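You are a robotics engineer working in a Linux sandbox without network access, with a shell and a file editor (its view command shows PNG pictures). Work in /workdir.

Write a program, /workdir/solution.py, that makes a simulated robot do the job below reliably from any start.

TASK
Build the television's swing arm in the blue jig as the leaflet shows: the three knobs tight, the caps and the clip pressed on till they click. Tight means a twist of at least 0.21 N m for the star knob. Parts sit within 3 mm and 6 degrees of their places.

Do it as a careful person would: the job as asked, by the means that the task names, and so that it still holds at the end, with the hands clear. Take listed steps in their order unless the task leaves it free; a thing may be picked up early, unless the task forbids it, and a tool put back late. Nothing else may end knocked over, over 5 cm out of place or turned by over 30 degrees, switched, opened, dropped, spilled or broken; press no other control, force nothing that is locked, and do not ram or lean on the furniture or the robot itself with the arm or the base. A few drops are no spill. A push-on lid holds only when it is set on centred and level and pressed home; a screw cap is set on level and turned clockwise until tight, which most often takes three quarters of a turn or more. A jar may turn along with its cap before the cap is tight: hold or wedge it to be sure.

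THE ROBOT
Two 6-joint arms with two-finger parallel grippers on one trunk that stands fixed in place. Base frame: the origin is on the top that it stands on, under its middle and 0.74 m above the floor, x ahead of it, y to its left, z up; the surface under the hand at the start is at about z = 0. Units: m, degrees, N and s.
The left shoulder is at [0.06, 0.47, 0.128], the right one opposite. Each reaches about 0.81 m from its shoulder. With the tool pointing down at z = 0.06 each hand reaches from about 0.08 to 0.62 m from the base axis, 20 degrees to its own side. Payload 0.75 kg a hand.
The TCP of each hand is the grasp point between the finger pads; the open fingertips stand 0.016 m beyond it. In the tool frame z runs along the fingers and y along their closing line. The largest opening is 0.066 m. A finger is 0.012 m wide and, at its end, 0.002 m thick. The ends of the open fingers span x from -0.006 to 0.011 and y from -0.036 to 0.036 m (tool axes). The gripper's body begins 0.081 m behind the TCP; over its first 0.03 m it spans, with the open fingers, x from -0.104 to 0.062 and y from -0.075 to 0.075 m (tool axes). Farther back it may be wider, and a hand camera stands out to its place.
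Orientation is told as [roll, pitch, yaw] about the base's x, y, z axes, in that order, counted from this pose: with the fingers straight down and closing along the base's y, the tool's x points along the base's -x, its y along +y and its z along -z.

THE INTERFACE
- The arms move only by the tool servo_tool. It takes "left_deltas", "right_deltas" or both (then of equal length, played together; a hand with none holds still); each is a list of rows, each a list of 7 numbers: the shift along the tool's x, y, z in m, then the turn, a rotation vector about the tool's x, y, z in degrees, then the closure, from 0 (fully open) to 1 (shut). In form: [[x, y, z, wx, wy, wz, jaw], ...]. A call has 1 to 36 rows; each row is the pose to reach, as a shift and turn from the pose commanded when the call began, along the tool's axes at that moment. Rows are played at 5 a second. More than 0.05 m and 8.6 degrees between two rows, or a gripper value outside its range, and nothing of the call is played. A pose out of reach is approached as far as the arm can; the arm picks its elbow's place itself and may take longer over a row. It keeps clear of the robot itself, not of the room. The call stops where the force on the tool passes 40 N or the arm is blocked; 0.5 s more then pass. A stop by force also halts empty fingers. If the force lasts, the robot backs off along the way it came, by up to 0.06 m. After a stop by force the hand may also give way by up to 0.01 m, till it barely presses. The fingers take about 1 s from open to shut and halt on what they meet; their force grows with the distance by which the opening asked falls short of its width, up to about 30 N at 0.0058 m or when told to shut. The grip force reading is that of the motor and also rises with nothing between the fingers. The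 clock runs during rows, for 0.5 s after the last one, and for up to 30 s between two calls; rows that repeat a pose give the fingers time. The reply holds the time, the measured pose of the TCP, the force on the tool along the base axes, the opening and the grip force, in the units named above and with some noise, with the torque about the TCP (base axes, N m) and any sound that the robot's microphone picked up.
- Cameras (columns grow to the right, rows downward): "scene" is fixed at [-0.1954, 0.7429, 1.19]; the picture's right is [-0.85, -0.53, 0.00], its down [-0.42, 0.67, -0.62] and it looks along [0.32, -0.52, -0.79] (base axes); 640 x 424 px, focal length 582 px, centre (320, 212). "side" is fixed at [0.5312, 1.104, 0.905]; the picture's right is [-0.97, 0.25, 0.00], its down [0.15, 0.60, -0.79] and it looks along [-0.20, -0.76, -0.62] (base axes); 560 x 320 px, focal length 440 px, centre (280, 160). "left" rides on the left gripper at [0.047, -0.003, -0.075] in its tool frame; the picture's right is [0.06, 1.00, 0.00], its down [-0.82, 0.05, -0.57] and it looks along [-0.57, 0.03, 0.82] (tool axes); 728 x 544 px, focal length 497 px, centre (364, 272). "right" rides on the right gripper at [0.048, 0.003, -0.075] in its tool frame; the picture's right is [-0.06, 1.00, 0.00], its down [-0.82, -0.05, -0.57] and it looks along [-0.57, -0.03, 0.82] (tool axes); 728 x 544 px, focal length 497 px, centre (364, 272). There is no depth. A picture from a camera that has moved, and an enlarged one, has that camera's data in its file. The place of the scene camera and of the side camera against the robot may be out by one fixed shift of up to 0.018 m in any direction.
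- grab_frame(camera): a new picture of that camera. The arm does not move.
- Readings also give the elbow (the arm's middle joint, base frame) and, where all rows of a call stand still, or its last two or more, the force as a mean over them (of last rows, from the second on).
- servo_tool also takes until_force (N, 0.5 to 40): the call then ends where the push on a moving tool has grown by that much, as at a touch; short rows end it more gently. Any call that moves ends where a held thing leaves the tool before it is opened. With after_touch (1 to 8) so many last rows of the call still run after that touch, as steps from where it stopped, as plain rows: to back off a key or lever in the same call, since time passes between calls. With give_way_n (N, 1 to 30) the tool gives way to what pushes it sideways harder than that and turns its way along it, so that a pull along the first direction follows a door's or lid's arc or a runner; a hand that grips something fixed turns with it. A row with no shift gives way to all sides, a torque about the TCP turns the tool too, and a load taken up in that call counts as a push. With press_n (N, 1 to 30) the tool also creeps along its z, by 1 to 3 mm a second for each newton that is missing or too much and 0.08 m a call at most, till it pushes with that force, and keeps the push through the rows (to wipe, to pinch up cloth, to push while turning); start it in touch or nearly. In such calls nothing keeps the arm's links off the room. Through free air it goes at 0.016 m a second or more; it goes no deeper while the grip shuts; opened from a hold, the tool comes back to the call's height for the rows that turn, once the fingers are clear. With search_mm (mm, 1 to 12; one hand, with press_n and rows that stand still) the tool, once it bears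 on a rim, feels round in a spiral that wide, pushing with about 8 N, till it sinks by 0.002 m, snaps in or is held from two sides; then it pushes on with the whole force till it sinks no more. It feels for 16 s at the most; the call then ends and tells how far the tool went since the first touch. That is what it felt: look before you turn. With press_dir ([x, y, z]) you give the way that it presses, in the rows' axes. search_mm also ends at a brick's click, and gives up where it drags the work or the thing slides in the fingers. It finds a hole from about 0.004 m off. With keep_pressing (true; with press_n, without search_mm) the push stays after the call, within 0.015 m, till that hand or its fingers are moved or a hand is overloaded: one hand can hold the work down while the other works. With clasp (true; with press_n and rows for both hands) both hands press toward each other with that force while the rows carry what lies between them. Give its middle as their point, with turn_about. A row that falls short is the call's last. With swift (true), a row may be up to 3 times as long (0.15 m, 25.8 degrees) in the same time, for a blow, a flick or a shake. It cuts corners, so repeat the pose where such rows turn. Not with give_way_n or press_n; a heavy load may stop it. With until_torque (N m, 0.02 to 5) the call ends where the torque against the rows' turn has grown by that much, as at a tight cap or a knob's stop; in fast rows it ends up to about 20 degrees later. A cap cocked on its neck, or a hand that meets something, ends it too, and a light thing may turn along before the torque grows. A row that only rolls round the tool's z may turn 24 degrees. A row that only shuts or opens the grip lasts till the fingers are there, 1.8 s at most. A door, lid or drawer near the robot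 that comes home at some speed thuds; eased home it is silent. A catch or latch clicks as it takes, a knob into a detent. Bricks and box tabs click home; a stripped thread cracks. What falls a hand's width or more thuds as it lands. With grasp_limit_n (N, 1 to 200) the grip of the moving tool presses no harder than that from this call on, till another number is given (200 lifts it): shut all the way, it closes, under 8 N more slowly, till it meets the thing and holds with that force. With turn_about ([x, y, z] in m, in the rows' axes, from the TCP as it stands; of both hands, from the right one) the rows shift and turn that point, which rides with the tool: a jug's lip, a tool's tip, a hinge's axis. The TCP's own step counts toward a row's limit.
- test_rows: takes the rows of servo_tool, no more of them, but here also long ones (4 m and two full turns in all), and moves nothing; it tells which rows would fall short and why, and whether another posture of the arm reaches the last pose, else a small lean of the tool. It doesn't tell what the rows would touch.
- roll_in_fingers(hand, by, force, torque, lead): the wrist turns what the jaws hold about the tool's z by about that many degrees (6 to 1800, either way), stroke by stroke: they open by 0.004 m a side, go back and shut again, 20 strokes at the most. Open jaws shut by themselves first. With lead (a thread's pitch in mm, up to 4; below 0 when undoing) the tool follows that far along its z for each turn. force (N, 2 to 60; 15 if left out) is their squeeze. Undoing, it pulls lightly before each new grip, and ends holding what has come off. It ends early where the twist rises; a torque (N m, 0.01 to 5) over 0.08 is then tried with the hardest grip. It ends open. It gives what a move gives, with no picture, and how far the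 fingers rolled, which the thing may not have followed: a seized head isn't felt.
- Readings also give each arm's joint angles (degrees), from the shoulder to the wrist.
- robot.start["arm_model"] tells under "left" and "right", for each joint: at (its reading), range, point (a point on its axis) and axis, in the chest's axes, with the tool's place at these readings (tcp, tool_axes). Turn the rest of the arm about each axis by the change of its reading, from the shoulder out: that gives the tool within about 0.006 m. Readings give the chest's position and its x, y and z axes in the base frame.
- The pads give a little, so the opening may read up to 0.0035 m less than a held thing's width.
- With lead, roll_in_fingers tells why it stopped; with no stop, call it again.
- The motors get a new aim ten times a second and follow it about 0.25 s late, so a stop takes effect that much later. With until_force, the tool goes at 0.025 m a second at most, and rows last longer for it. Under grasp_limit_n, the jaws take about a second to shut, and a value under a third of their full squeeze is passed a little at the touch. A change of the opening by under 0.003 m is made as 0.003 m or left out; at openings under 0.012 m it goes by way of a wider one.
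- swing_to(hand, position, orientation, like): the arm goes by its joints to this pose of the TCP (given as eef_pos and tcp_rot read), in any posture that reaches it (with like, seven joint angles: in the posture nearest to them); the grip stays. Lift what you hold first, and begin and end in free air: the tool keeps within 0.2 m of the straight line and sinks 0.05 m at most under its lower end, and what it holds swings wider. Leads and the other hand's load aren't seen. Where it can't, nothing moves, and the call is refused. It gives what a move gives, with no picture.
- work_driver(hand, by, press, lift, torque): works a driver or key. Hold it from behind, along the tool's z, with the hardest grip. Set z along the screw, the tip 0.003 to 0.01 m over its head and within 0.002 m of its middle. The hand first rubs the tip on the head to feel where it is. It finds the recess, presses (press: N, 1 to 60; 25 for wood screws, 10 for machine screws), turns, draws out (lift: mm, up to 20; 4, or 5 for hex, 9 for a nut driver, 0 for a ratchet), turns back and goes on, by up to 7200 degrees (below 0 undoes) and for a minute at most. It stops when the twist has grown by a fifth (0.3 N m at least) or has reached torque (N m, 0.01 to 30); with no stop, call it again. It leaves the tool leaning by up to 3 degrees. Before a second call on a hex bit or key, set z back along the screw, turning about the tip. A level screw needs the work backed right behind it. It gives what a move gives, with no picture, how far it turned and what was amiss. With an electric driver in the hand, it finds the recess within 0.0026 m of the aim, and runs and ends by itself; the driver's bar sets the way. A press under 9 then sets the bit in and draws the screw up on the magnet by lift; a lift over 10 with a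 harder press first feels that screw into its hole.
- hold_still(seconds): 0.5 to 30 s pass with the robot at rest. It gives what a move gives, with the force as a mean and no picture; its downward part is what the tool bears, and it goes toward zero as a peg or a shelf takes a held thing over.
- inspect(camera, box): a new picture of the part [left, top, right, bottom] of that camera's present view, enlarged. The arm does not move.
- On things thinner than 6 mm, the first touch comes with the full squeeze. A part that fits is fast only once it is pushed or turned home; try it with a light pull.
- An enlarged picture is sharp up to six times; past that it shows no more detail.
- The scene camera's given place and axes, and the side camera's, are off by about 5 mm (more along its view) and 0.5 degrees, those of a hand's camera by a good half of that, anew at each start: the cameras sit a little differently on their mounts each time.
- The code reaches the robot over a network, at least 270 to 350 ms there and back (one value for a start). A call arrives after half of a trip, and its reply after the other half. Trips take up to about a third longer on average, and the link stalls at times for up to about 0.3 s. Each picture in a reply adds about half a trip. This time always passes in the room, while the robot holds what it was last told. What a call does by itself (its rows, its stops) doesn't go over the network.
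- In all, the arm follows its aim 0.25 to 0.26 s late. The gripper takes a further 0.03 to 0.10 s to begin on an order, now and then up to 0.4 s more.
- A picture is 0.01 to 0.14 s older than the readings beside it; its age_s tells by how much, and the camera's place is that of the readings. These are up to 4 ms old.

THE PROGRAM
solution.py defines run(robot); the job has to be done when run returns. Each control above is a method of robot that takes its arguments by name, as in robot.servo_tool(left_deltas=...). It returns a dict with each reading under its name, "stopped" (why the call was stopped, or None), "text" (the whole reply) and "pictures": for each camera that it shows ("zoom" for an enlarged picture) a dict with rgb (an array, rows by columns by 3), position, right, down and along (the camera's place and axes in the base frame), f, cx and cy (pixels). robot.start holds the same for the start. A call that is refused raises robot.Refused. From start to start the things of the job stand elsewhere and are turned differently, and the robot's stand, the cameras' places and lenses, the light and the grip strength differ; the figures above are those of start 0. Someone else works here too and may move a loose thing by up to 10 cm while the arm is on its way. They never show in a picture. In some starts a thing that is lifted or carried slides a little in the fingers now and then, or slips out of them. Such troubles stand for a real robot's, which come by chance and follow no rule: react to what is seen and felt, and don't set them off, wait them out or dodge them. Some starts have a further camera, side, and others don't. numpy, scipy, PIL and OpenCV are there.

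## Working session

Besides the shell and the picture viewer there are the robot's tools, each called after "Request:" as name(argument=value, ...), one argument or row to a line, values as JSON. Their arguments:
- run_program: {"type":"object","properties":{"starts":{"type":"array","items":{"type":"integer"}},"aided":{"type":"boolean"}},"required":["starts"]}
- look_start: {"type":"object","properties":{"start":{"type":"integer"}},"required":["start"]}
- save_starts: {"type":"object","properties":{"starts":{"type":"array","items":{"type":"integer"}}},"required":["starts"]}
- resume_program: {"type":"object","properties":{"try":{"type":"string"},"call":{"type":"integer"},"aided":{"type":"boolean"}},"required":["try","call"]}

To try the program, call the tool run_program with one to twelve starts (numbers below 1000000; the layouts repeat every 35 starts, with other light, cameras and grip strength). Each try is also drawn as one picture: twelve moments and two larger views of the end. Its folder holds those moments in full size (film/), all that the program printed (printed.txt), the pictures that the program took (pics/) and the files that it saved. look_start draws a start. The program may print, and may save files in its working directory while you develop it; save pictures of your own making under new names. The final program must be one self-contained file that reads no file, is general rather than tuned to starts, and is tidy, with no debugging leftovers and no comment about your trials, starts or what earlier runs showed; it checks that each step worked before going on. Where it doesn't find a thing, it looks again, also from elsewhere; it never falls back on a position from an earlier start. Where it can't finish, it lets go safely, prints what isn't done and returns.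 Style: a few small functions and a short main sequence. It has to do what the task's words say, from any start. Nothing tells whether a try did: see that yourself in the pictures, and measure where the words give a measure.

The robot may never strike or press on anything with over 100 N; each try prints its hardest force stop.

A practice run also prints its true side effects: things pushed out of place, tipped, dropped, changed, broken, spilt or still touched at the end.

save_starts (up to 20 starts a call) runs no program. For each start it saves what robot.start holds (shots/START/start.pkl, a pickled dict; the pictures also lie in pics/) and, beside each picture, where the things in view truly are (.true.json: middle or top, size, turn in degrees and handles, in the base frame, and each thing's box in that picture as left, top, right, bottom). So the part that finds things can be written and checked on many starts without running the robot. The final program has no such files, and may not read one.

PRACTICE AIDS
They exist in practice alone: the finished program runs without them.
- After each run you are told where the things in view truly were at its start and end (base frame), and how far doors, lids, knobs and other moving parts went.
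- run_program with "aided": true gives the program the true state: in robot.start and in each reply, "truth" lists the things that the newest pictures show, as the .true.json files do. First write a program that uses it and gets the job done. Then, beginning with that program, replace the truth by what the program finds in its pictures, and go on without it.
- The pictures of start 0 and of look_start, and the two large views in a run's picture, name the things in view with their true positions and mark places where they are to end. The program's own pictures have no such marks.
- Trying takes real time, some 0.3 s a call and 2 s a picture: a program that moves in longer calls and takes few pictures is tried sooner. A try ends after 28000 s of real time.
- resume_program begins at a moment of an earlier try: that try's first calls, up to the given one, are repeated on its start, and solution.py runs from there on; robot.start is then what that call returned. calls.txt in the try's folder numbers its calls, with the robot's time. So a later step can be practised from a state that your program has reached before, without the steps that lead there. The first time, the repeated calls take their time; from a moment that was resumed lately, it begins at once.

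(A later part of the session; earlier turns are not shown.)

View /workdir/view/a.png

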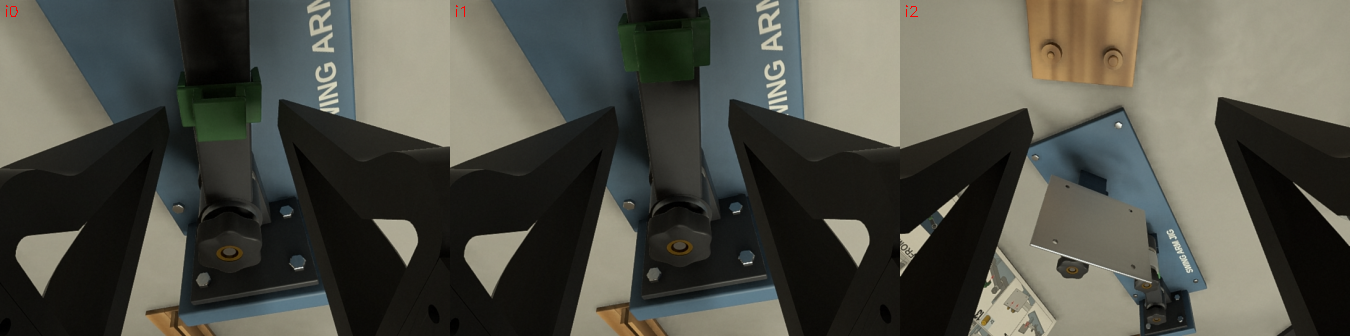

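```bash
cd /workdir; ls; wc -l src/*
```

```text
dev
pics
runs
shots
solution.py
src
start0
view
  104 src/10_geom.py
  140 src/20_shape.py
  155 src/25_parts.py
  174 src/30_vision.py
  235 src/40_hand.py
   86 src/50_calibrate.py
  170 src/55_search.py
  247 src/60_cell.py
  134 src/70_handle.py
  351 src/80_build.py
 1796 total
```

```bash
cd /workdir; cat src/80_build*
```

```text
# ---------------------------------------------------------------- building

Job = collections.namedtuple("Job", "name base seat rise edge proud scope", defaults=[.06])
LINKS, SNAPPING = ("long arm", "short arm", "swivel head"), ("cap", "clip")
TIGHT = .36  # The twist as read, with the wrist's friction in it.


def jobs():
    """The leaflet's steps. Each part has a seat on an earlier one. Counted from the seat, it clears its post at rise,
    meets the close fit at edge, and stands proud until it is fastened. What lies within scope shows where the seat is."""
    for base, link in zip(("jig", *LINKS), LINKS):
        seat = NEXT_SEAT.get(base, FIRST_SEAT)
        names, levels = ("nylon washer", "bush", link, "steel washer", "knob"), np.cumsum([0, WASHER, FLANGE, LINK, WASHER])
        for name, level, edge, proud in zip(names, levels, (30, 30, 27, POST, POST), (0, 0, 0, 0, 7.5)):
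            yield Job(name, base, seat @ at(z=level), *np.array([POST - level, edge - level, proud]) * MM)
    yield Job("plate", "swivel head", STUDS, .016, .016, 0)
    for y in (STUD_GAP, -STUD_GAP):
        yield Job("cap", "swivel head", STUDS @ at(0, y, TAB + 2), .009, .009, .003, .036)
    yield Job("clip", "long arm", CLIP_SEAT, .013, .013, .003, .075)


def headroom(job):
    """The height over the seat at which the part passes its post freely. The fingertips reach below a washer."""
    return job.rise + (.023 if "washer" in job.name else .018)


def look_at_seat(cell, step, job, attempt):
    """A picture from where the seat shows well, above and beside the hand's pose there. Each attempt has its own place."""
    hand, places = step.hand, []
    rings = ((.006, job.rise), (.012, job.rise), (.05 if job.scope > .07 else .018, 0))
    marks = carry(step.end, np.concatenate([circle(12) * radius + UP * height for radius, height in rings]))
    for x, y in itertools.product(range(-80, 81, 20), (-33, -18, 0, 18, 33)):
        pose, halfway, above = (step.end @ at(x * k, y * k, headroom(job) / MM) @ inv(hand.held) for k in (1, .5, 0))
        screens = [Thing(job.name, pose @ hand.held)] * bool(hand.part) + cell.built
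        ease = min(hand.leeway(pose) / 4, cell.clearance(hand, pose) / .004, cell.clearance(hand, halfway) / .004, 1)
        ease -= max(min(hand.joints_for(above)[2], 50) - hand.joints_for(pose)[2], 0) / 25  # A stretched arm sags as it draws in.
        places.append((pose, screened(hand.preview(pose), screens).shows(marks).mean() + ease - np.hypot(x, y) / 250))
    LOG('vantage', [(*(inv(step.end) @ p @ hand.held / MM)[:2, 3].round().astype(int).tolist(), round(float(s), 2)) for p, s in sorted(places, key=second)[::-1][attempt:attempt + 1]])  #D
    cell.travel(hand, hand.nearest(leading(places, attempt + 1)[-1]))
    return cell.look(hand, step.thing)


def sight_seat(cell, step, job, view):
    """Where the picture shows the seat to be, going by its base and by what has been put on that."""
    work, parts = Shape(), cell.built[cell.built.index(named(cell.built, job.base)):] + [step.thing] * (not step.hand.part)
    for thing in parts:
        work.join(thing.shape, thing.pose)
    work.crop(step.end[:3, 3], job.scope)
    move, score = best_fit([screened(view, cell.others(*parts))], work, np.eye(4), (2, 2, .3, .3, .3, 1.5), shift(*step.end[:3, 3]))
    SHOW('work' if step.hand.part else 'stack', view, [(work, move)], score, g6(step.end, move @ step.end))  #D
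    return move @ step.end if score > .3 else step.end


def check_grip(cell, step):
    """Makes sure that the part has not slid too far in the fingers to be brought to its seat."""
    hand, tool = step.hand, step.end @ inv(step.hand.held)
    leeway, room = min(hand.leeway(tool), hand.leeway(shift(z=.03) @ tool)), cell.clearance(hand, shift(z=.005) @ tool)
    LOG('  tool', leeway, lean_of(tool), room)  #D
    if leeway < -3.5 or room < -.003 - cell.leniency or lean_of(tool) > GRIPS[step.thing.name][3] + 10:
        raise Trouble(f"the {step.thing.name} sits askew in the fingers")


def tip_up(cell, step):
    """Tips the plate up in the fingers against the end of the head, if the wrist needs that to reach."""
    hand = step.hand
    tipped = PAD @ turn(y=min(lean_of(step.end @ inv(hand.held)) - 17, 20)) @ inv(PAD) @ hand.held
    now, then = (hand.leeway(step.end @ at(z=34) @ inv(held)) for held in (hand.held, tipped))
    if now < min(10, then - 4):
        LOG('tip up', now, then)  #D
        cell.travel(hand, step.end @ at(28, 0, 22) @ inv(tipped))
        for out in (-4, 12):
            hand.glide(step.end @ at(out, 0, 22) @ inv(tipped), out > 0)
        hand.held = tipped


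def line_up(cell, step, job, attempt):
    """Brings the part over its post by a look from beside it, and wiggles it on. Gives the seat's pose as seen."""
    hand, spare = step.hand, headroom(job) - job.edge - 2 * MM
    if job.name == "plate":
        tip_up(cell, step)
    check_grip(cell, step)
    view = look_at_seat(cell, step, job, attempt)
    if not sight_held(hand, view):
        raise Trouble(f"the {job.name} does not show in the fingers")
    check_grip(cell, step)
    seat = sight_seat(cell, step, job, view)
    if not hand.descend(shift(z=job.edge + MM) @ seat @ inv(hand.held), (spare, spare / 2 + .002, .005), MM):
        raise Trouble(f"the {job.name} is held up above its post")
    hand.wiggle(gap(seat, step.thing.pose)[2] - job.edge + .005)
    LOG('wiggled', g6(seat, step.thing.pose) - (0, 0, job.edge / MM, 0, 0, 0))  #D
    return seat


def is_over(thing, job, seat):
    """Whether the part is about in line with its post."""
    beside, tilt = norm(gap(seat, thing.pose)[:2]), lean_of(thing.pose @ DOWN)
    return beside < (.0022 if job.name == "clip" else .004) and tilt < (35 if "washer" in job.name else 18)


def is_on(thing, job, seat):
    """Whether the part is at least half way down the close fit."""
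    return is_over(thing, job, seat) and gap(seat, thing.pose)[2] < (job.edge + job.proud + MM) / 2


def feel_down(hand, job, seat, stalled):
    """Lets the part sink along its post, feeling for the way if it has caught. Light parts tip under a firm push."""
    height, search = gap(seat, hand.part.pose)[2], {"search_mm": 4}
    if job.name in NEXT_SEAT:
        hand.lower(height + .003, 10)
        hand.press(22, **search if stalled or height > job.edge - .0015 else {})
    elif height > job.proud + MM:
        hand.press(2, min(2 + (height - job.proud) / .004, 7), **search if stalled else {})
    LOG('down', 'search' * bool(stalled), g6(seat, hand.part.pose))  #D


def set_on(cell, step, job, seat):
    """Gets the held part so far down its post that it will drop home. Gives the seat's pose as last seen."""
    hand, thing = step.hand, step.thing
    for attempt in range(4):
        if not is_on(thing, job, seat):
            seat = line_up(cell, step, job, attempt)
        heights, stalls = [gap(seat, thing.pose)[2]], [False]
        while len(heights) < 6:
            feel_down(hand, job, seat, stalls[-1])
            sight_held(hand, cell.look(hand, thing))
            LOG('DOWN', job.name, g6(seat, thing.pose))  #D
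            heights.append(gap(seat, thing.pose)[2])
            stalls.append(heights[-2] - heights[-1] < .002)
            drops = stalls[-1] and is_on(thing, job, seat) and job.name not in LINKS
            if drops or all(stalls[-2:]) or heights[-1] < job.proud + .005 or not is_over(thing, job, seat):
                break
        if is_on(thing, job, seat):
            return seat
        hand.wiggle(min(heights[-1] - job.edge, 0) - .003)
    raise Trouble(f"the {job.name} does not go on")


def screw_down(hand, seat):
    """Turns the knob down in strokes that end on a lobe's pitch. Tells whether it has come tight."""
    hand.part = None
    for stroke in range(14):
        hand.set_jaws(opening_for("knob", .014))
        hand.roll(-60 * ((hand.aim[5] + 160) // 60), 23)
        if not stroke or gap(seat, hand.pose @ TIP)[2] < .0025:
            hand.glide(shift(z=.012) @ hand.pose)
        hand.dip(seat[2, 3] + TIP[2, 3] + max(.007, .012 - stroke * MM))
        if hand.set_jaws(0) < .022:
            break
        if hand.roll(155 - hand.aim[5], until_torque=.25)["stopped"]:
            for _ in range(10):
                hand.roll(3, 2)
                LOG('  twist', hand.twist, hand.joints[5])  #D
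                if hand.twist > TIGHT:
                    hand.roll(-2)
                    return True
        LOG('  stroke', hand.twist, g6(seat, hand.pose @ at(z=15.5))[:3], hand.width)  #D
    return False


def mount(cell, step, job, seat):
    """Gets the part onto its seat, screws it down if it is a knob, and lets go. Tells whether all that seemed to work."""
    hand, thing = step.hand, step.thing
    try:
        if not hand.part:
            cell.travel(hand, thing.pose @ step.grip @ shift(z=-HOVER))
            seize(hand, thing, step.grip)
        seat = set_on(cell, step, job, seat)
        worked = job.name != "knob" or screw_down(hand, seat)
    except Lost:
        LOG('slipped', g6(seat, thing.pose))  #D
        if norm(gap(seat, thing.pose)[:2]) > .015:
            raise
        worked = False
    leave(hand, thing)
    return worked


def sight_left(cell, step, job):
    """Looks, if need be from several places, how the part lies that was let go at its post.
    Gives the seat's pose as seen, and whether the part is down on it."""
    thing, near, sightings = step.thing, Shape().join(step.thing.shape).crop(0, .06), []
    slack = (.7, .7, 2, 3, 3, 15 if job.name == "knob" else 2)
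    thing.move_to(step.end)
    for attempt in range(3):
        view = look_at_seat(cell, step, job, attempt)
        seat = sight_seat(cell, step, job, view)
        guesses = [shift(z=job.edge * share) @ seat for share in (0, .5, 1)]
        fits = [best_fit([screened(view, cell.others(thing))], near, guess, slack, guess) for guess in guesses]
        pose, score = max(fits, key=lambda fit: fit[1] - 8 * abs(gap(seat, fit[0])[2]))
        SHOW('sits', view, [(thing.shape, pose)], score, g6(seat, pose), [round(float(f[1]), 2) for f in fits])  #D
        TRUE(thing.name, thing.middle, carry(step.end, thing.shape.middle))  #D
        down = gap(seat, pose)[2] < .005 + job.proud * (job.name in SNAPPING) and lean_of(pose @ DOWN) < 12
        sightings += [(score + down, pose, seat, down)] * bool(score > .45)
        if score > .45 and down:
            break
    if not sightings:
        raise Lost(thing)
    _, pose, seat, down = max(sightings, key=first)
    thing.move_to(pose)
    return seat, down


def press_on(cell, hand, thing, force):
    """Presses on the part with the shut fingers."""
    top, hand.opening = shift(*thing.pose[:3, 3] + UP * .018), 0
    tools = [top @ turn(z=yaw) @ turn(y=lean) @ DOWN @ inv(TIP) for yaw in range(0, 360, 10) for lean in range(-30, 31, 5)]
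    hold = best_tool(cell, hand, thing, [(tool, -norm(gap(hand.pose, tool)) / 400 - lean_of(tool) / 30) for tool in tools], 0)
    if not hold:
        raise Trouble(f"the {hand.side} hand cannot press on the {thing.name}")
    cell.travel(hand, shift(z=.03) @ hold.pose)
    if hand.descend(hold.pose, (.014, .004)):
        hand.press(force, 3)
    LOG('snaps', cell.heard("snap"), lean_of(hold.pose), g6(thing.pose, hand.pose @ TIP @ DOWN))  #D
    hand.rise(HOVER)


def press_home(cell, hand, thing):
    """Presses the part on till it clicks, and any earlier cap that may have popped off. Tells whether they all hold."""
    for force, part in itertools.product((21, 27, 30), [thing] + [cap for cap in cell.built if cap.name == "cap"]):
        if cell.heard("snap", "click") <= cell.heard("pop") and (part is thing or cell.heard("pop")):
            press_on(cell, hand, part, force)
    return cell.heard("snap", "click") > cell.heard("pop")


def build_in(cell, step, job):
    """Mounts the part if it is held, and goes back to it until it is seen to be home."""
    thing, seat = step.thing, step.end
    for attempt in range(3):
        worked = (attempt or step.hand.part) and mount(cell, step, job, seat)
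        if not worked and "washer" in job.name:  # It looks much like the face that it lies on, so the bench has to tell.
            if cell.find_again(thing):
                raise Trouble(f"the {job.name} has fallen off its post")
            cell.things.append(thing)
        seat, down = sight_left(cell, step, job)
        if down and (press_home(cell, step.hand, thing) if job.name in SNAPPING else worked or job.name != "knob"):
            thing.move_to(levelled(thing.pose, step.end) if job.name == "knob" else step.end)
            cell.built.append(thing)
            SAVE(cell)  #D
            return
    raise Trouble(f"the {job.name} does not go home")


def advance(cell, job):
    """Makes one move toward the job: frees a hand, looks for the part, lays it down for a new grip or builds it in."""
    for hand in cell.hands:
        if hand.part:
            let_go(cell, hand)
    goal, things = named(cell.built, job.base).pose @ job.seat, cell.loose(job.name)
    there = [thing for thing in things if norm(gap(goal, thing.pose)[:3] * (1, 1, .3)) < .015]
    if not things or len(cell.mishaps) == 4 and not there:
        cell.take_stock(cell.survey())
        raise Trouble(f"no {job.name} is in sight")
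    for plate in cell.loose("plate"):
        if plate.pose[2, 0] > .3 and all(plate.touches(thing) for thing in things):
            return turn_over(cell, plate)
    step = next_step(cell, there or things, goal, headroom(job))
    step.hand.held = inv(step.grip)
    if not (there and step.final):
        take(cell, step)
    if step.final:
        build_in(cell, step, job)
    else:
        lay_down(cell, step.hand, step.end)


def install(cell, job):
    """Works at the job until its part is built in, shunning the poses at which something has gone wrong."""
    count, lost, cell.mishaps = len(cell.built), None, []
    for hand in cell.hands:
        hand.sounds = ""
    for _ in range(24):
        try:
            if lost:
                cell.find_again(lost)
            lost = None
            advance(cell, job)
        except Trouble as trouble:
            LOG('TROUBLE', trouble)  #D
            lost = trouble.thing if isinstance(trouble, Lost) else lost
            cell.mishaps.append(max(cell.hands, key=lambda hand: hand.away).pose)
            if len(cell.mishaps) > 8:
                raise
        if len(cell.built) > count:
            return
    raise Trouble(f"the {job.name} does not get to its place")


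def fetch_out(cell, thing):
    """Lays the part in the open if the finished arm would shut it in."""
    later, planned = copy.copy(cell), list(cell.built)
    for job in jobs():
        planned.append(Thing(job.name, named(planned, job.base).pose @ job.seat))
    later.things = cell.furniture + planned
    if not holds(later, thing, thing.pose, KINDS[thing.name].period):
        later.things += cell.things
        try:
            step = next_step(cell, [thing], thing.pose, HOVER)
            take(cell, step)
            let_go(later, step.hand)
        except Trouble:
            clear_away(cell)
            cell.find_again(thing)


def square_up(cell):
    """Swivels the head back toward the middle of its rest, if the work on it has left it askew."""
    plate, job = named(cell.built, "plate"), Job("plate", "swivel head", STUDS, .016, 0, 0, .035)
    step = next_step(cell, [plate], plate.pose, headroom(job))
    hand = step.hand
    hand.held = inv(step.grip)
    hand.set_jaws(OPEN)
    for allowed in (3, 3.5, 5.5):
        seen = sight_seat(cell, step, job, look_at_seat(cell, step, job, 0))
        askew = gap(plate.pose, seen)[5]
        LOG('askew', askew)  #D
        TRUE('swivel head', plate.middle); TRUE('short arm', plate.middle); TRUE('television', plate.middle)  #D
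        if abs(askew) < allowed:
            return
        cell.travel(hand, seen @ at(z=30) @ step.grip)
        if hand.descend(seen @ at(z=-8) @ step.grip, (.02, .005), 2 * MM):
            hand.set_jaws(0)
            hand.roll(6 * np.sign(askew), 2)
            LOG('  twisted', hand.twist, hand.width, g6(seen, hand.pose @ hand.held))  #D
            hand.wiggle(0)
            hand.set_jaws(OPEN)
        hand.rise(HOVER)
    raise Trouble("the swivel head stays askew")


def clear_away(cell):
    """Lays down whatever is still held and takes both hands away from the work."""
    for hand in cell.hands * 3:
        with contextlib.suppress(Trouble):
            if hand.part:
                let_go(cell, hand)
            cell.park(hand)


def run(robot):
    cell, todo = Cell(robot), list(jobs())
    try:
        cell.get_bearings()
        for clip in cell.loose("clip"):
            fetch_out(cell, clip)
        while todo:
            install(cell, todo[0])
            todo.pop(0)
        square_up(cell)
    except Trouble as trouble:
        print(f"Stopped because {trouble}. Not done:", *(job.name + "," for job in todo), "squaring the head.")
    clear_away(cell)
```

```bash
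cd /workdir; cat src/10_geom.py src/20_shape.py src/25_parts.py
```

```text
"""Builds the television's swing arm in its jig."""
import collections
import contextlib
import copy
import functools
import itertools

import cv2
import numpy as np
from scipy import ndimage
from scipy.optimize import least_squares
from scipy.spatial import ConvexHull
from scipy.spatial.distance import cdist
from scipy.spatial.transform import Rotation

MM = 1e-3
UNITS = np.array([MM, MM, MM, 1, 1, 1])
UP = np.array([0., 0., 1.])
inv, norm = np.linalg.inv, np.linalg.norm


class Trouble(Exception):
    """A step did not work out."""


class Lost(Trouble):
    """A thing is not where it was believed to be."""

    def __init__(self, thing):
        super().__init__(f"the {thing.name} has got lost")
        self.thing = thing


# ---------------------------------------------------------------- poses

def shift(x=0., y=0., z=0.):
    pose = np.eye(4)
    pose[:3, 3] = x, y, z
    return pose


def turn(x=0., y=0., z=0.):
    """The pose of a rotation vector in degrees."""
    pose = np.eye(4)
    pose[:3, :3] = cv2.Rodrigues(np.radians([x, y, z], dtype=float))[0]
    return pose


def at(x=0., y=0., z=0., yaw=0.):
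    """A level pose, in millimetres and degrees."""
    return shift(x * MM, y * MM, z * MM) @ turn(z=yaw)


def carry(pose, points):
    return points @ pose[:3, :3].T + pose[:3, 3]


def rotation_of(pose):
    return Rotation.from_matrix(pose[:3, :3]).as_rotvec(degrees=True)


def yaw_of(pose):
    return np.degrees(np.arctan2(pose[1, 0], pose[0, 0]))


def levelled(pose, place=None):
    """The pose with only its yaw left, at its own place or at that of another pose."""
    return shift(*(pose if place is None else place)[:3, 3]) @ turn(z=yaw_of(pose))


def nudged(pose, step):
    """The pose shifted (m) and turned about its own origin (degrees), along the base axes."""
    out = turn(*step[3:]) @ pose
    out[:3, 3] = pose[:3, 3] + step[:3]
    return out


def gap(pose, goal):
    """The step that nudges pose onto goal."""
    return np.r_[goal[:3, 3] - pose[:3, 3], rotation_of(goal @ inv(pose))]


def unit(vectors):
    return vectors / (norm(vectors, axis=-1, keepdims=True) + 1e-12)


def first(pair):
    return pair[0]


def second(pair):
    return pair[1]


def leading(scored, count):
    """The items with the best scores."""
    return [item for item, _ in sorted(scored, key=second, reverse=True)[:count]]


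def circle(count):
    angles = (np.arange(count) + .5) * 2 * np.pi / count
    return np.c_[np.cos(angles), np.sin(angles), np.zeros(count)]


# ---------------------------------------------------------------- shapes

class Shape:
    """The edges of a thing and the convex solids that hide them. It is drawn up in millimetres."""

    def __init__(self, spacing=2.):
        self.spacing = spacing
        self.edges, self.marks = np.zeros((0, 6)), np.zeros((0, 6))
        self.flanks = np.zeros((0, 7))
        self.solids, self.points = [], np.zeros((0, 3))

    def _add(self, points, tangents, frame, drawn):
        rows = np.c_[carry(frame, points * MM), unit(tangents) @ frame[:3, :3].T]
        if drawn:
            self.marks = np.r_[self.marks, rows]
        else:
            self.edges = np.r_[self.edges, rows]

    def _along(self, a, b):
        count = int(norm(b - a) / self.spacing + .37) + 1
        return a + np.outer((np.arange(count) + .5) / count, b - a), np.tile(b - a, (count, 1))

    def path(self, corners, frame=np.eye(4), drawn=True):
        corners = np.array(corners, float)
        for a, b in zip(corners, corners[1:]):
            self._add(*self._along(a, b), frame, drawn)
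        return self

    def ring(self, radius, z, frame=np.eye(4), drawn=True):
        spokes = circle(max(12, int(6.3 * radius / self.spacing)))
        self._add(spokes * radius + UP * z, np.cross(UP, spokes), frame, drawn)
        return self

    def solid(self, outline, low, high, frame=np.eye(4)):
        """An upright body on a convex, counter-clockwise outline."""
        corners = np.array(outline, float)[:, :2]
        sides = np.roll(corners, -1, 0) - corners
        normals = np.r_[unit(np.c_[sides[:, 1], -sides[:, 0], 0 * sides[:, 0]]), [UP, -UP]]
        offsets = np.r_[(normals[:-2, :2] * corners).sum(1), high, -low] * MM
        self.solids.append(np.c_[normals, -offsets] @ inv(frame))
        self.points = np.r_[self.points, carry(frame, np.array([(*xy, z) for xy in corners for z in (low, high)]) * MM)]
        return self

    def hull(self, corners):
        self.solids.append(np.unique(ConvexHull(np.array(corners) * MM).equations.round(7), axis=0))
        self.points = np.r_[self.points, np.array(corners) * MM]
        return self

    def prism(self, outline, low, high, frame=np.eye(4)):
        for z in (low, high):
            self.path([(*corner, z) for corner in [*outline, outline[0]]], frame, False)
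        for corner in outline:
            self.path([(*corner, low), (*corner, high)], frame, False)
        return self.solid(outline, low, high, frame)

    def box(self, x0, x1, y0, y1, low, high, frame=np.eye(4)):
        return self.prism([(x0, y0), (x1, y0), (x1, y1), (x0, y1)], low, high, frame)

    def rod(self, radius, low, high, frame=np.eye(4)):
        centres, axes = self._along(UP * low, UP * high)
        rows = np.c_[carry(frame, centres * MM), unit(axes) @ frame[:3, :3].T, [radius * MM] * len(axes)]
        self.flanks = np.r_[self.flanks, rows]
        self.ring(radius, low, frame, False).ring(radius, high, frame, False)
        return self.solid(circle(20 if radius > 9 else 12) * radius * 1.01, low, high, frame)

    def join(self, other, pose=np.eye(4)):
        for name in ("edges", "marks", "flanks"):
            rows = getattr(other, name)
            rows = np.c_[carry(pose, rows[:, :3]), rows[:, 3:6] @ pose[:3, :3].T, rows[:, 6:]]
            setattr(self, name, np.r_[getattr(self, name), rows])
        self.solids += [planes @ inv(pose) for planes in other.solids]
        self.points = np.r_[self.points, carry(pose, other.points)]
        return self

    def crop(self, spot, radius):
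        """Keeps the lines near the spot."""
        for name in ("edges", "marks", "flanks"):
            rows = getattr(self, name)
            setattr(self, name, rows[norm(rows[:, :3] - spot, axis=1) < radius])
        return self

    def middle(self):
        return (self.points.min(0) + self.points.max(0)) / 2

    def radius(self):
        return norm(self.points - self.middle, axis=1).max()

    def samples(self):
        """Points that are spread evenly over it, a little way in from its edges."""
        _, rows = np.unique((self.edges[:, :3] * 5 / self.radius).round(), axis=0, return_index=True)
        return self.edges[rows, :3] * .9 + self.middle * .1

    def planes(self):
        return np.concatenate(self.solids), np.cumsum([0] + [len(planes) for planes in self.solids[:-1]])

    def distance(self, points):
        """About how far the points lie outside the shape."""
        planes, starts = self.planes
        heights = planes[:, :3] @ points.reshape(-1, 3).T + planes[:, 3:]
        return np.min([heights[a:b].max(0) for a, b in zip(starts, [*starts[1:], None])], 0).reshape(points.shape[:-1])

    def trimmed(self):
        """Drops the edges that are buried in the shape or flush with its faces."""
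        points, tangents = self.edges[:, None, :3], self.edges[:, None, 3:]
        across = unit(np.cross(tangents, [.31, .57, .76]))
        spokes = circle(16) * .7 * MM
        around = points + spokes[:, :1] * across + spokes[:, 1:2] * np.cross(tangents, across)
        inside = (self.distance(around) < 1e-6).sum(1)
        self.edges = self.edges[(abs(inside - 8) > 1) & (inside < 15)]
        return self

    def hides(self, eye, points):
        planes, starts = self.planes
        ahead = self.middle - eye
        hidden = (unit(points - eye) @ ahead) ** 2 > ahead @ ahead - (self.radius + MM) ** 2
        if hidden.any():
            room = -(planes[:, :3] @ eye + planes[:, 3] + .25 * MM).astype(np.float32)[:, None]
            rate = planes[:, :3].astype(np.float32) @ (points[hidden] - eye).astype(np.float32).T + 1e-12
            share = room / rate
            enter, leave = np.where(rate < 0, share, 0), np.where(rate > 0, share, 1)
            hidden[hidden] = np.any([enter[a:b].max(0) < np.minimum(leave[a:b].min(0), 1)
                                     for a, b in zip(starts, [*starts[1:], None])], 0)
        return hidden

    def outline(self, eye):
        """Points and tangents of all its lines as seen from the eye, hidden or not."""
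        centres, axes, radii = self.flanks[:, :3], self.flanks[:, 3:6], self.flanks[:, 6:]
        aside = np.cross(axes, eye - centres)
        lean = np.minimum(radii / (norm(aside, axis=1, keepdims=True) + 1e-9), 1)
        aside = unit(aside)
        middle, half = centres + radii * lean * np.cross(aside, axes), radii * np.sqrt(1 - lean ** 2) * aside
        seen = lean[:, 0] < 1
        rows = np.r_[self.edges, self.marks, np.c_[middle + half, axes][seen], np.c_[middle - half, axes][seen]]
        return rows[:, :3], rows[:, 3:]


# ---------------------------------------------------------------- the things
# A part's origin lies on the face that it sits on, with z up as it is built in.

SIDEWAYS = turn(z=90) @ turn(x=90)
WASHER, FLANGE, LINK, BOSS, POST = 4, 3, 22, 22.5, 48.5
FIRST_SEAT = at(z=33, yaw=-14)
NEXT_SEAT = {"long arm": at(140, 0, BOSS, 40), "short arm": at(110, 0, BOSS, -76)}
RESTS = {"long arm": 118.3, "short arm": 88.4, "swivel head": 27.2}
STUDS, STUD_GAP, TAB = at(47, 0, BOSS), 19, 5.5
SHEET, SHEET_MIDDLE = 3.4, at(15.3, 0, 8)
CLIP_SEAT = at(70, 0, LINK + .8)


def with_post(shape, seat):
    return shape.rod(5.9, 0, 27.5, seat).rod(3.8, 27.5, POST - .5, seat)


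def jig_shape():
    shape = Shape(3).box(-64.6, 325, -82.9, 56.4, 0, 11.3).box(-64.6, -49.6, -47.5, 47.5, 11.3, 81)
    shape.box(-49.6, -45, -38, 38, 14, 78).box(-45, 0, -17.7, 17.7, 11.3, 33).rod(17.7, 11.3, 33)
    for x in (-30, 310.6):
        for y in (-69.7, 47.1):
            shape.rod(4.3, 11.3, 14.1, at(x, y))
    frame = FIRST_SEAT
    for link, out in RESTS.items():
        frame = frame @ at(z=WASHER + FLANGE)
        shape.box(-4.75, 4.75, -18.8, 18.8, 11.3 - frame[2, 3] / MM, 0, frame @ at(out))
        for side in (0, 180):
            horn = [(12.9, 0), (18.8, 0), (18.8, 11.2), (16, 11.2), (12.9, 6.2)]
            shape.prism(horn, -4.75, 4.75, frame @ at(out, yaw=side) @ SIDEWAYS)
        frame = frame @ NEXT_SEAT.get(link, np.eye(4))
    return with_post(shape, FIRST_SEAT).trimmed()


def link_shape(length):
    shape = Shape(2.5).rod(16.9, 0, LINK).rod(16.9, 0, BOSS, at(length)).box(0, length, -11.7, 11.7, 0, LINK)
    return with_post(shape.ring(9.05, LINK), at(length, z=BOSS)).trimmed()


def head_shape():
    shape = Shape().rod(16.95, 0, LINK).box(0, 40, -11.7, 11.7, 0, LINK).box(37, 58, -27.8, 27.8, 0, BOSS)
    for y in (STUD_GAP, -STUD_GAP):
        shape.rod(3.9, 0, 16.3, STUDS @ at(y=y))
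    return shape.ring(9.15, LINK).trimmed()


def knob_shape():
    shape = Shape(1.5).solid(circle(12) * 15.7, 5.5, 17).rod(6.3, 0, 5.5).ring(6.3, 17).ring(4.2, 17).ring(4.2, 0)
    angles = np.linspace(0, 2 * np.pi, 61)
    radii = 15.5 + 1.2 * np.cos(6 * angles)
    for z in (5.5, 17):
        shape.path(np.c_[radii * np.cos(angles), radii * np.sin(angles), z + 0 * angles])
    return shape


def plate_shape():
    shape = Shape(2.5).box(-SHEET / 2, SHEET / 2, -56.4, 56.4, -47.4, 47.4, SHEET_MIDDLE).box(-9, 13.6, -28, 28, 0, TAB)
    for side in (1, -1):
        for end in (1, -1):
            shape.ring(4.25, TAB * (end > 0), at(y=side * STUD_GAP))
            for face in (1, -1):
                shape.ring(2.3, face * SHEET / 2, SHEET_MIDDLE @ at(0, 37.5 * side, 37.5 * end) @ SIDEWAYS)
    return shape.trimmed()


def clip_shape():
    shape = Shape(1.5).box(-7.6, 7.6, -15.4, 15.4, 0, 2.9).box(-7.6, 7.6, -8.8, 8.8, 11, 13.9)
    for side in (0, 180):
        shape.box(-7.6, 7.6, 12.6, 15.4, -13.5, 0, at(yaw=side)).box(-7.6, 7.6, 5.7, 8.8, 2.9, 11, at(yaw=side))
    return shape.trimmed()


def board_shape():
    shape = Shape(3).box(-94.8, 94.8, -55.9, 55.9, 0, 7.6)
    for x, y in itertools.product((-64, 0, 64), (-32, 32)):
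        shape.solid(circle(8) * 10, 7.6, 18, at(x, y))
    return shape


def rack_shape():
    shape = Shape(3).box(-40, 16, -60, 60, 0, 5.8)
    return shape.box(2, 6.8, -60, 60, 5.8, 22.7).box(-6.8, -2, -60, 60, 5.8, 22.7).trimmed()


def leaflet_shape():
    shape = Shape(5).box(0, 3, -210, 210, 0, 297, at(z=3) @ turn(y=31))
    return shape.solid([(5, 0), (300, 0), (150, 235)], -210, 210, turn(x=90))


def bench_shape():
    """The bench's top, with the walls behind it and to its right."""
    shape = Shape(20).path([(-710, -432, 0), (710, -432, 0), (710, 432, 0), (-710, 432, 0), (-710, -432, 0)])
    return shape.solid(circle(4) * 1000 + (1427, 0, 0), 0, 900).solid(circle(4) * 1000 + (0, 1150, 0), 0, 900)


@functools.lru_cache(8)
def finger_shape(width, margin=0.):
    """The fingers in the tool's frame, as the hand's camera sees them."""
    shape = Shape(1.5)
    for side in (1, -1):
        corners = np.array([(16, 17.8, -20.5), (8.9, 1.6, 15.5), (8.9, 0, 15.5), (-1, 0, 15.5), (-22.9, 6.2, -44.5),
                            (-34, 9, -75), (-34, 43, -75), (27, 43, -75), (27, 9, -75)])
        knuckle = np.array([(x, y, z) for x, z in ((15, -28), (24, -35), (26, -48), (15, -80)) for y in (4, 60)])
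        corners, knuckle = ((points + (0, width / 2 / MM, 0)) * (1, side, 1) for points in (corners, knuckle))
        shape.path(corners[:5]).path(corners[[2, 3, 2, 3]])
        for points in (corners, knuckle):
            shape.hull(np.concatenate([points + margin * step for step in np.r_[np.eye(3), -np.eye(3)]]))
    return shape


SHAPES = {
    "jig": jig_shape(), "rack": rack_shape(), "leaflet": leaflet_shape(), "bench": bench_shape(),
    "pole": Shape(20).rod(55, 0, 45).rod(45, 45, 700), "arm's foot": Shape(20).rod(105, 0, 125).rod(88, 125, 165),
    "board": board_shape(),
    "long arm": link_shape(140), "short arm": link_shape(110), "swivel head": head_shape(),
    "nylon washer": Shape(1.5).rod(16, 0, WASHER).ring(6.3, WASHER),
    "steel washer": Shape(1.5).rod(15, 0, WASHER).ring(4.35, WASHER),
    "bush": Shape(1.5).rod(14, 0, 2.8).rod(8.73, 2.8, 22.8).ring(6.2, 22.8).ring(6.2, 0).trimmed(),
    "knob": knob_shape(), "plate": plate_shape(), "cap": Shape(1.2).rod(7.3, 0, 12.8).ring(4.2, 0),
    "clip": clip_shape(),
}

Kind = collections.namedtuple("Kind", "count colour period tilts")
KINDS = {  # period: the turn after which it looks the same, 0 if round; tilts: the ways to lie, about x and y
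    "board": Kind(1, "brown", 180, [(0, 0)]), "rack": Kind(1, "brown", 360, [(0, 0)]),
    "swivel head": Kind(1, "red", 360, [(0, 0), (0, 165), (90, 0), (-90, 0), (0, 90)]),
    "long arm": Kind(1, "dark", 360, [(0, 0), (90, 0), (-90, 0)]),
    "clip": Kind(1, "green", 180, [(0, 90), (0, 0), (0, 180), (90, 0)]),
    "cap": Kind(2, "yellow", 0, [(0, 0), (0, 90), (0, 180)]),
    "bush": Kind(3, "brown", 0, [(0, 0), (0, 105), (0, 180)]),
    "knob": Kind(3, "dark", 60, [(0, 0), (0, 180), (90, 0)]),
    "nylon washer": Kind(3, "grey", 0, [(0, 0)]), "steel washer": Kind(3, "grey", 0, [(0, 0)]),
    "short arm": Kind(1, "grey", 360, [(0, 0), (90, 0), (-90, 0)]),
    "plate": Kind(1, "grey", 360, [(0, 90), (0, -61), (0, -114), (0, -90), (20, -88, -20)]),
}


class Thing:
    def __init__(self, name, pose, shape=None):
        self.name, self.shape = name, shape or SHAPES[name]
        self.move_to(pose)

    def move_to(self, pose):
        self.pose, self.back, self.middle = pose, inv(pose), carry(pose, self.shape.middle)

    def distance(self, points):
        return self.shape.distance(carry(self.back, points))

    def touches(self, other):
        return self.distance(carry(other.pose, other.shape.edges[:, :3])).min() < .012

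    def hides(self, eye, points):
        return self.shape.hides(carry(self.back, eye), carry(self.back, points))
```

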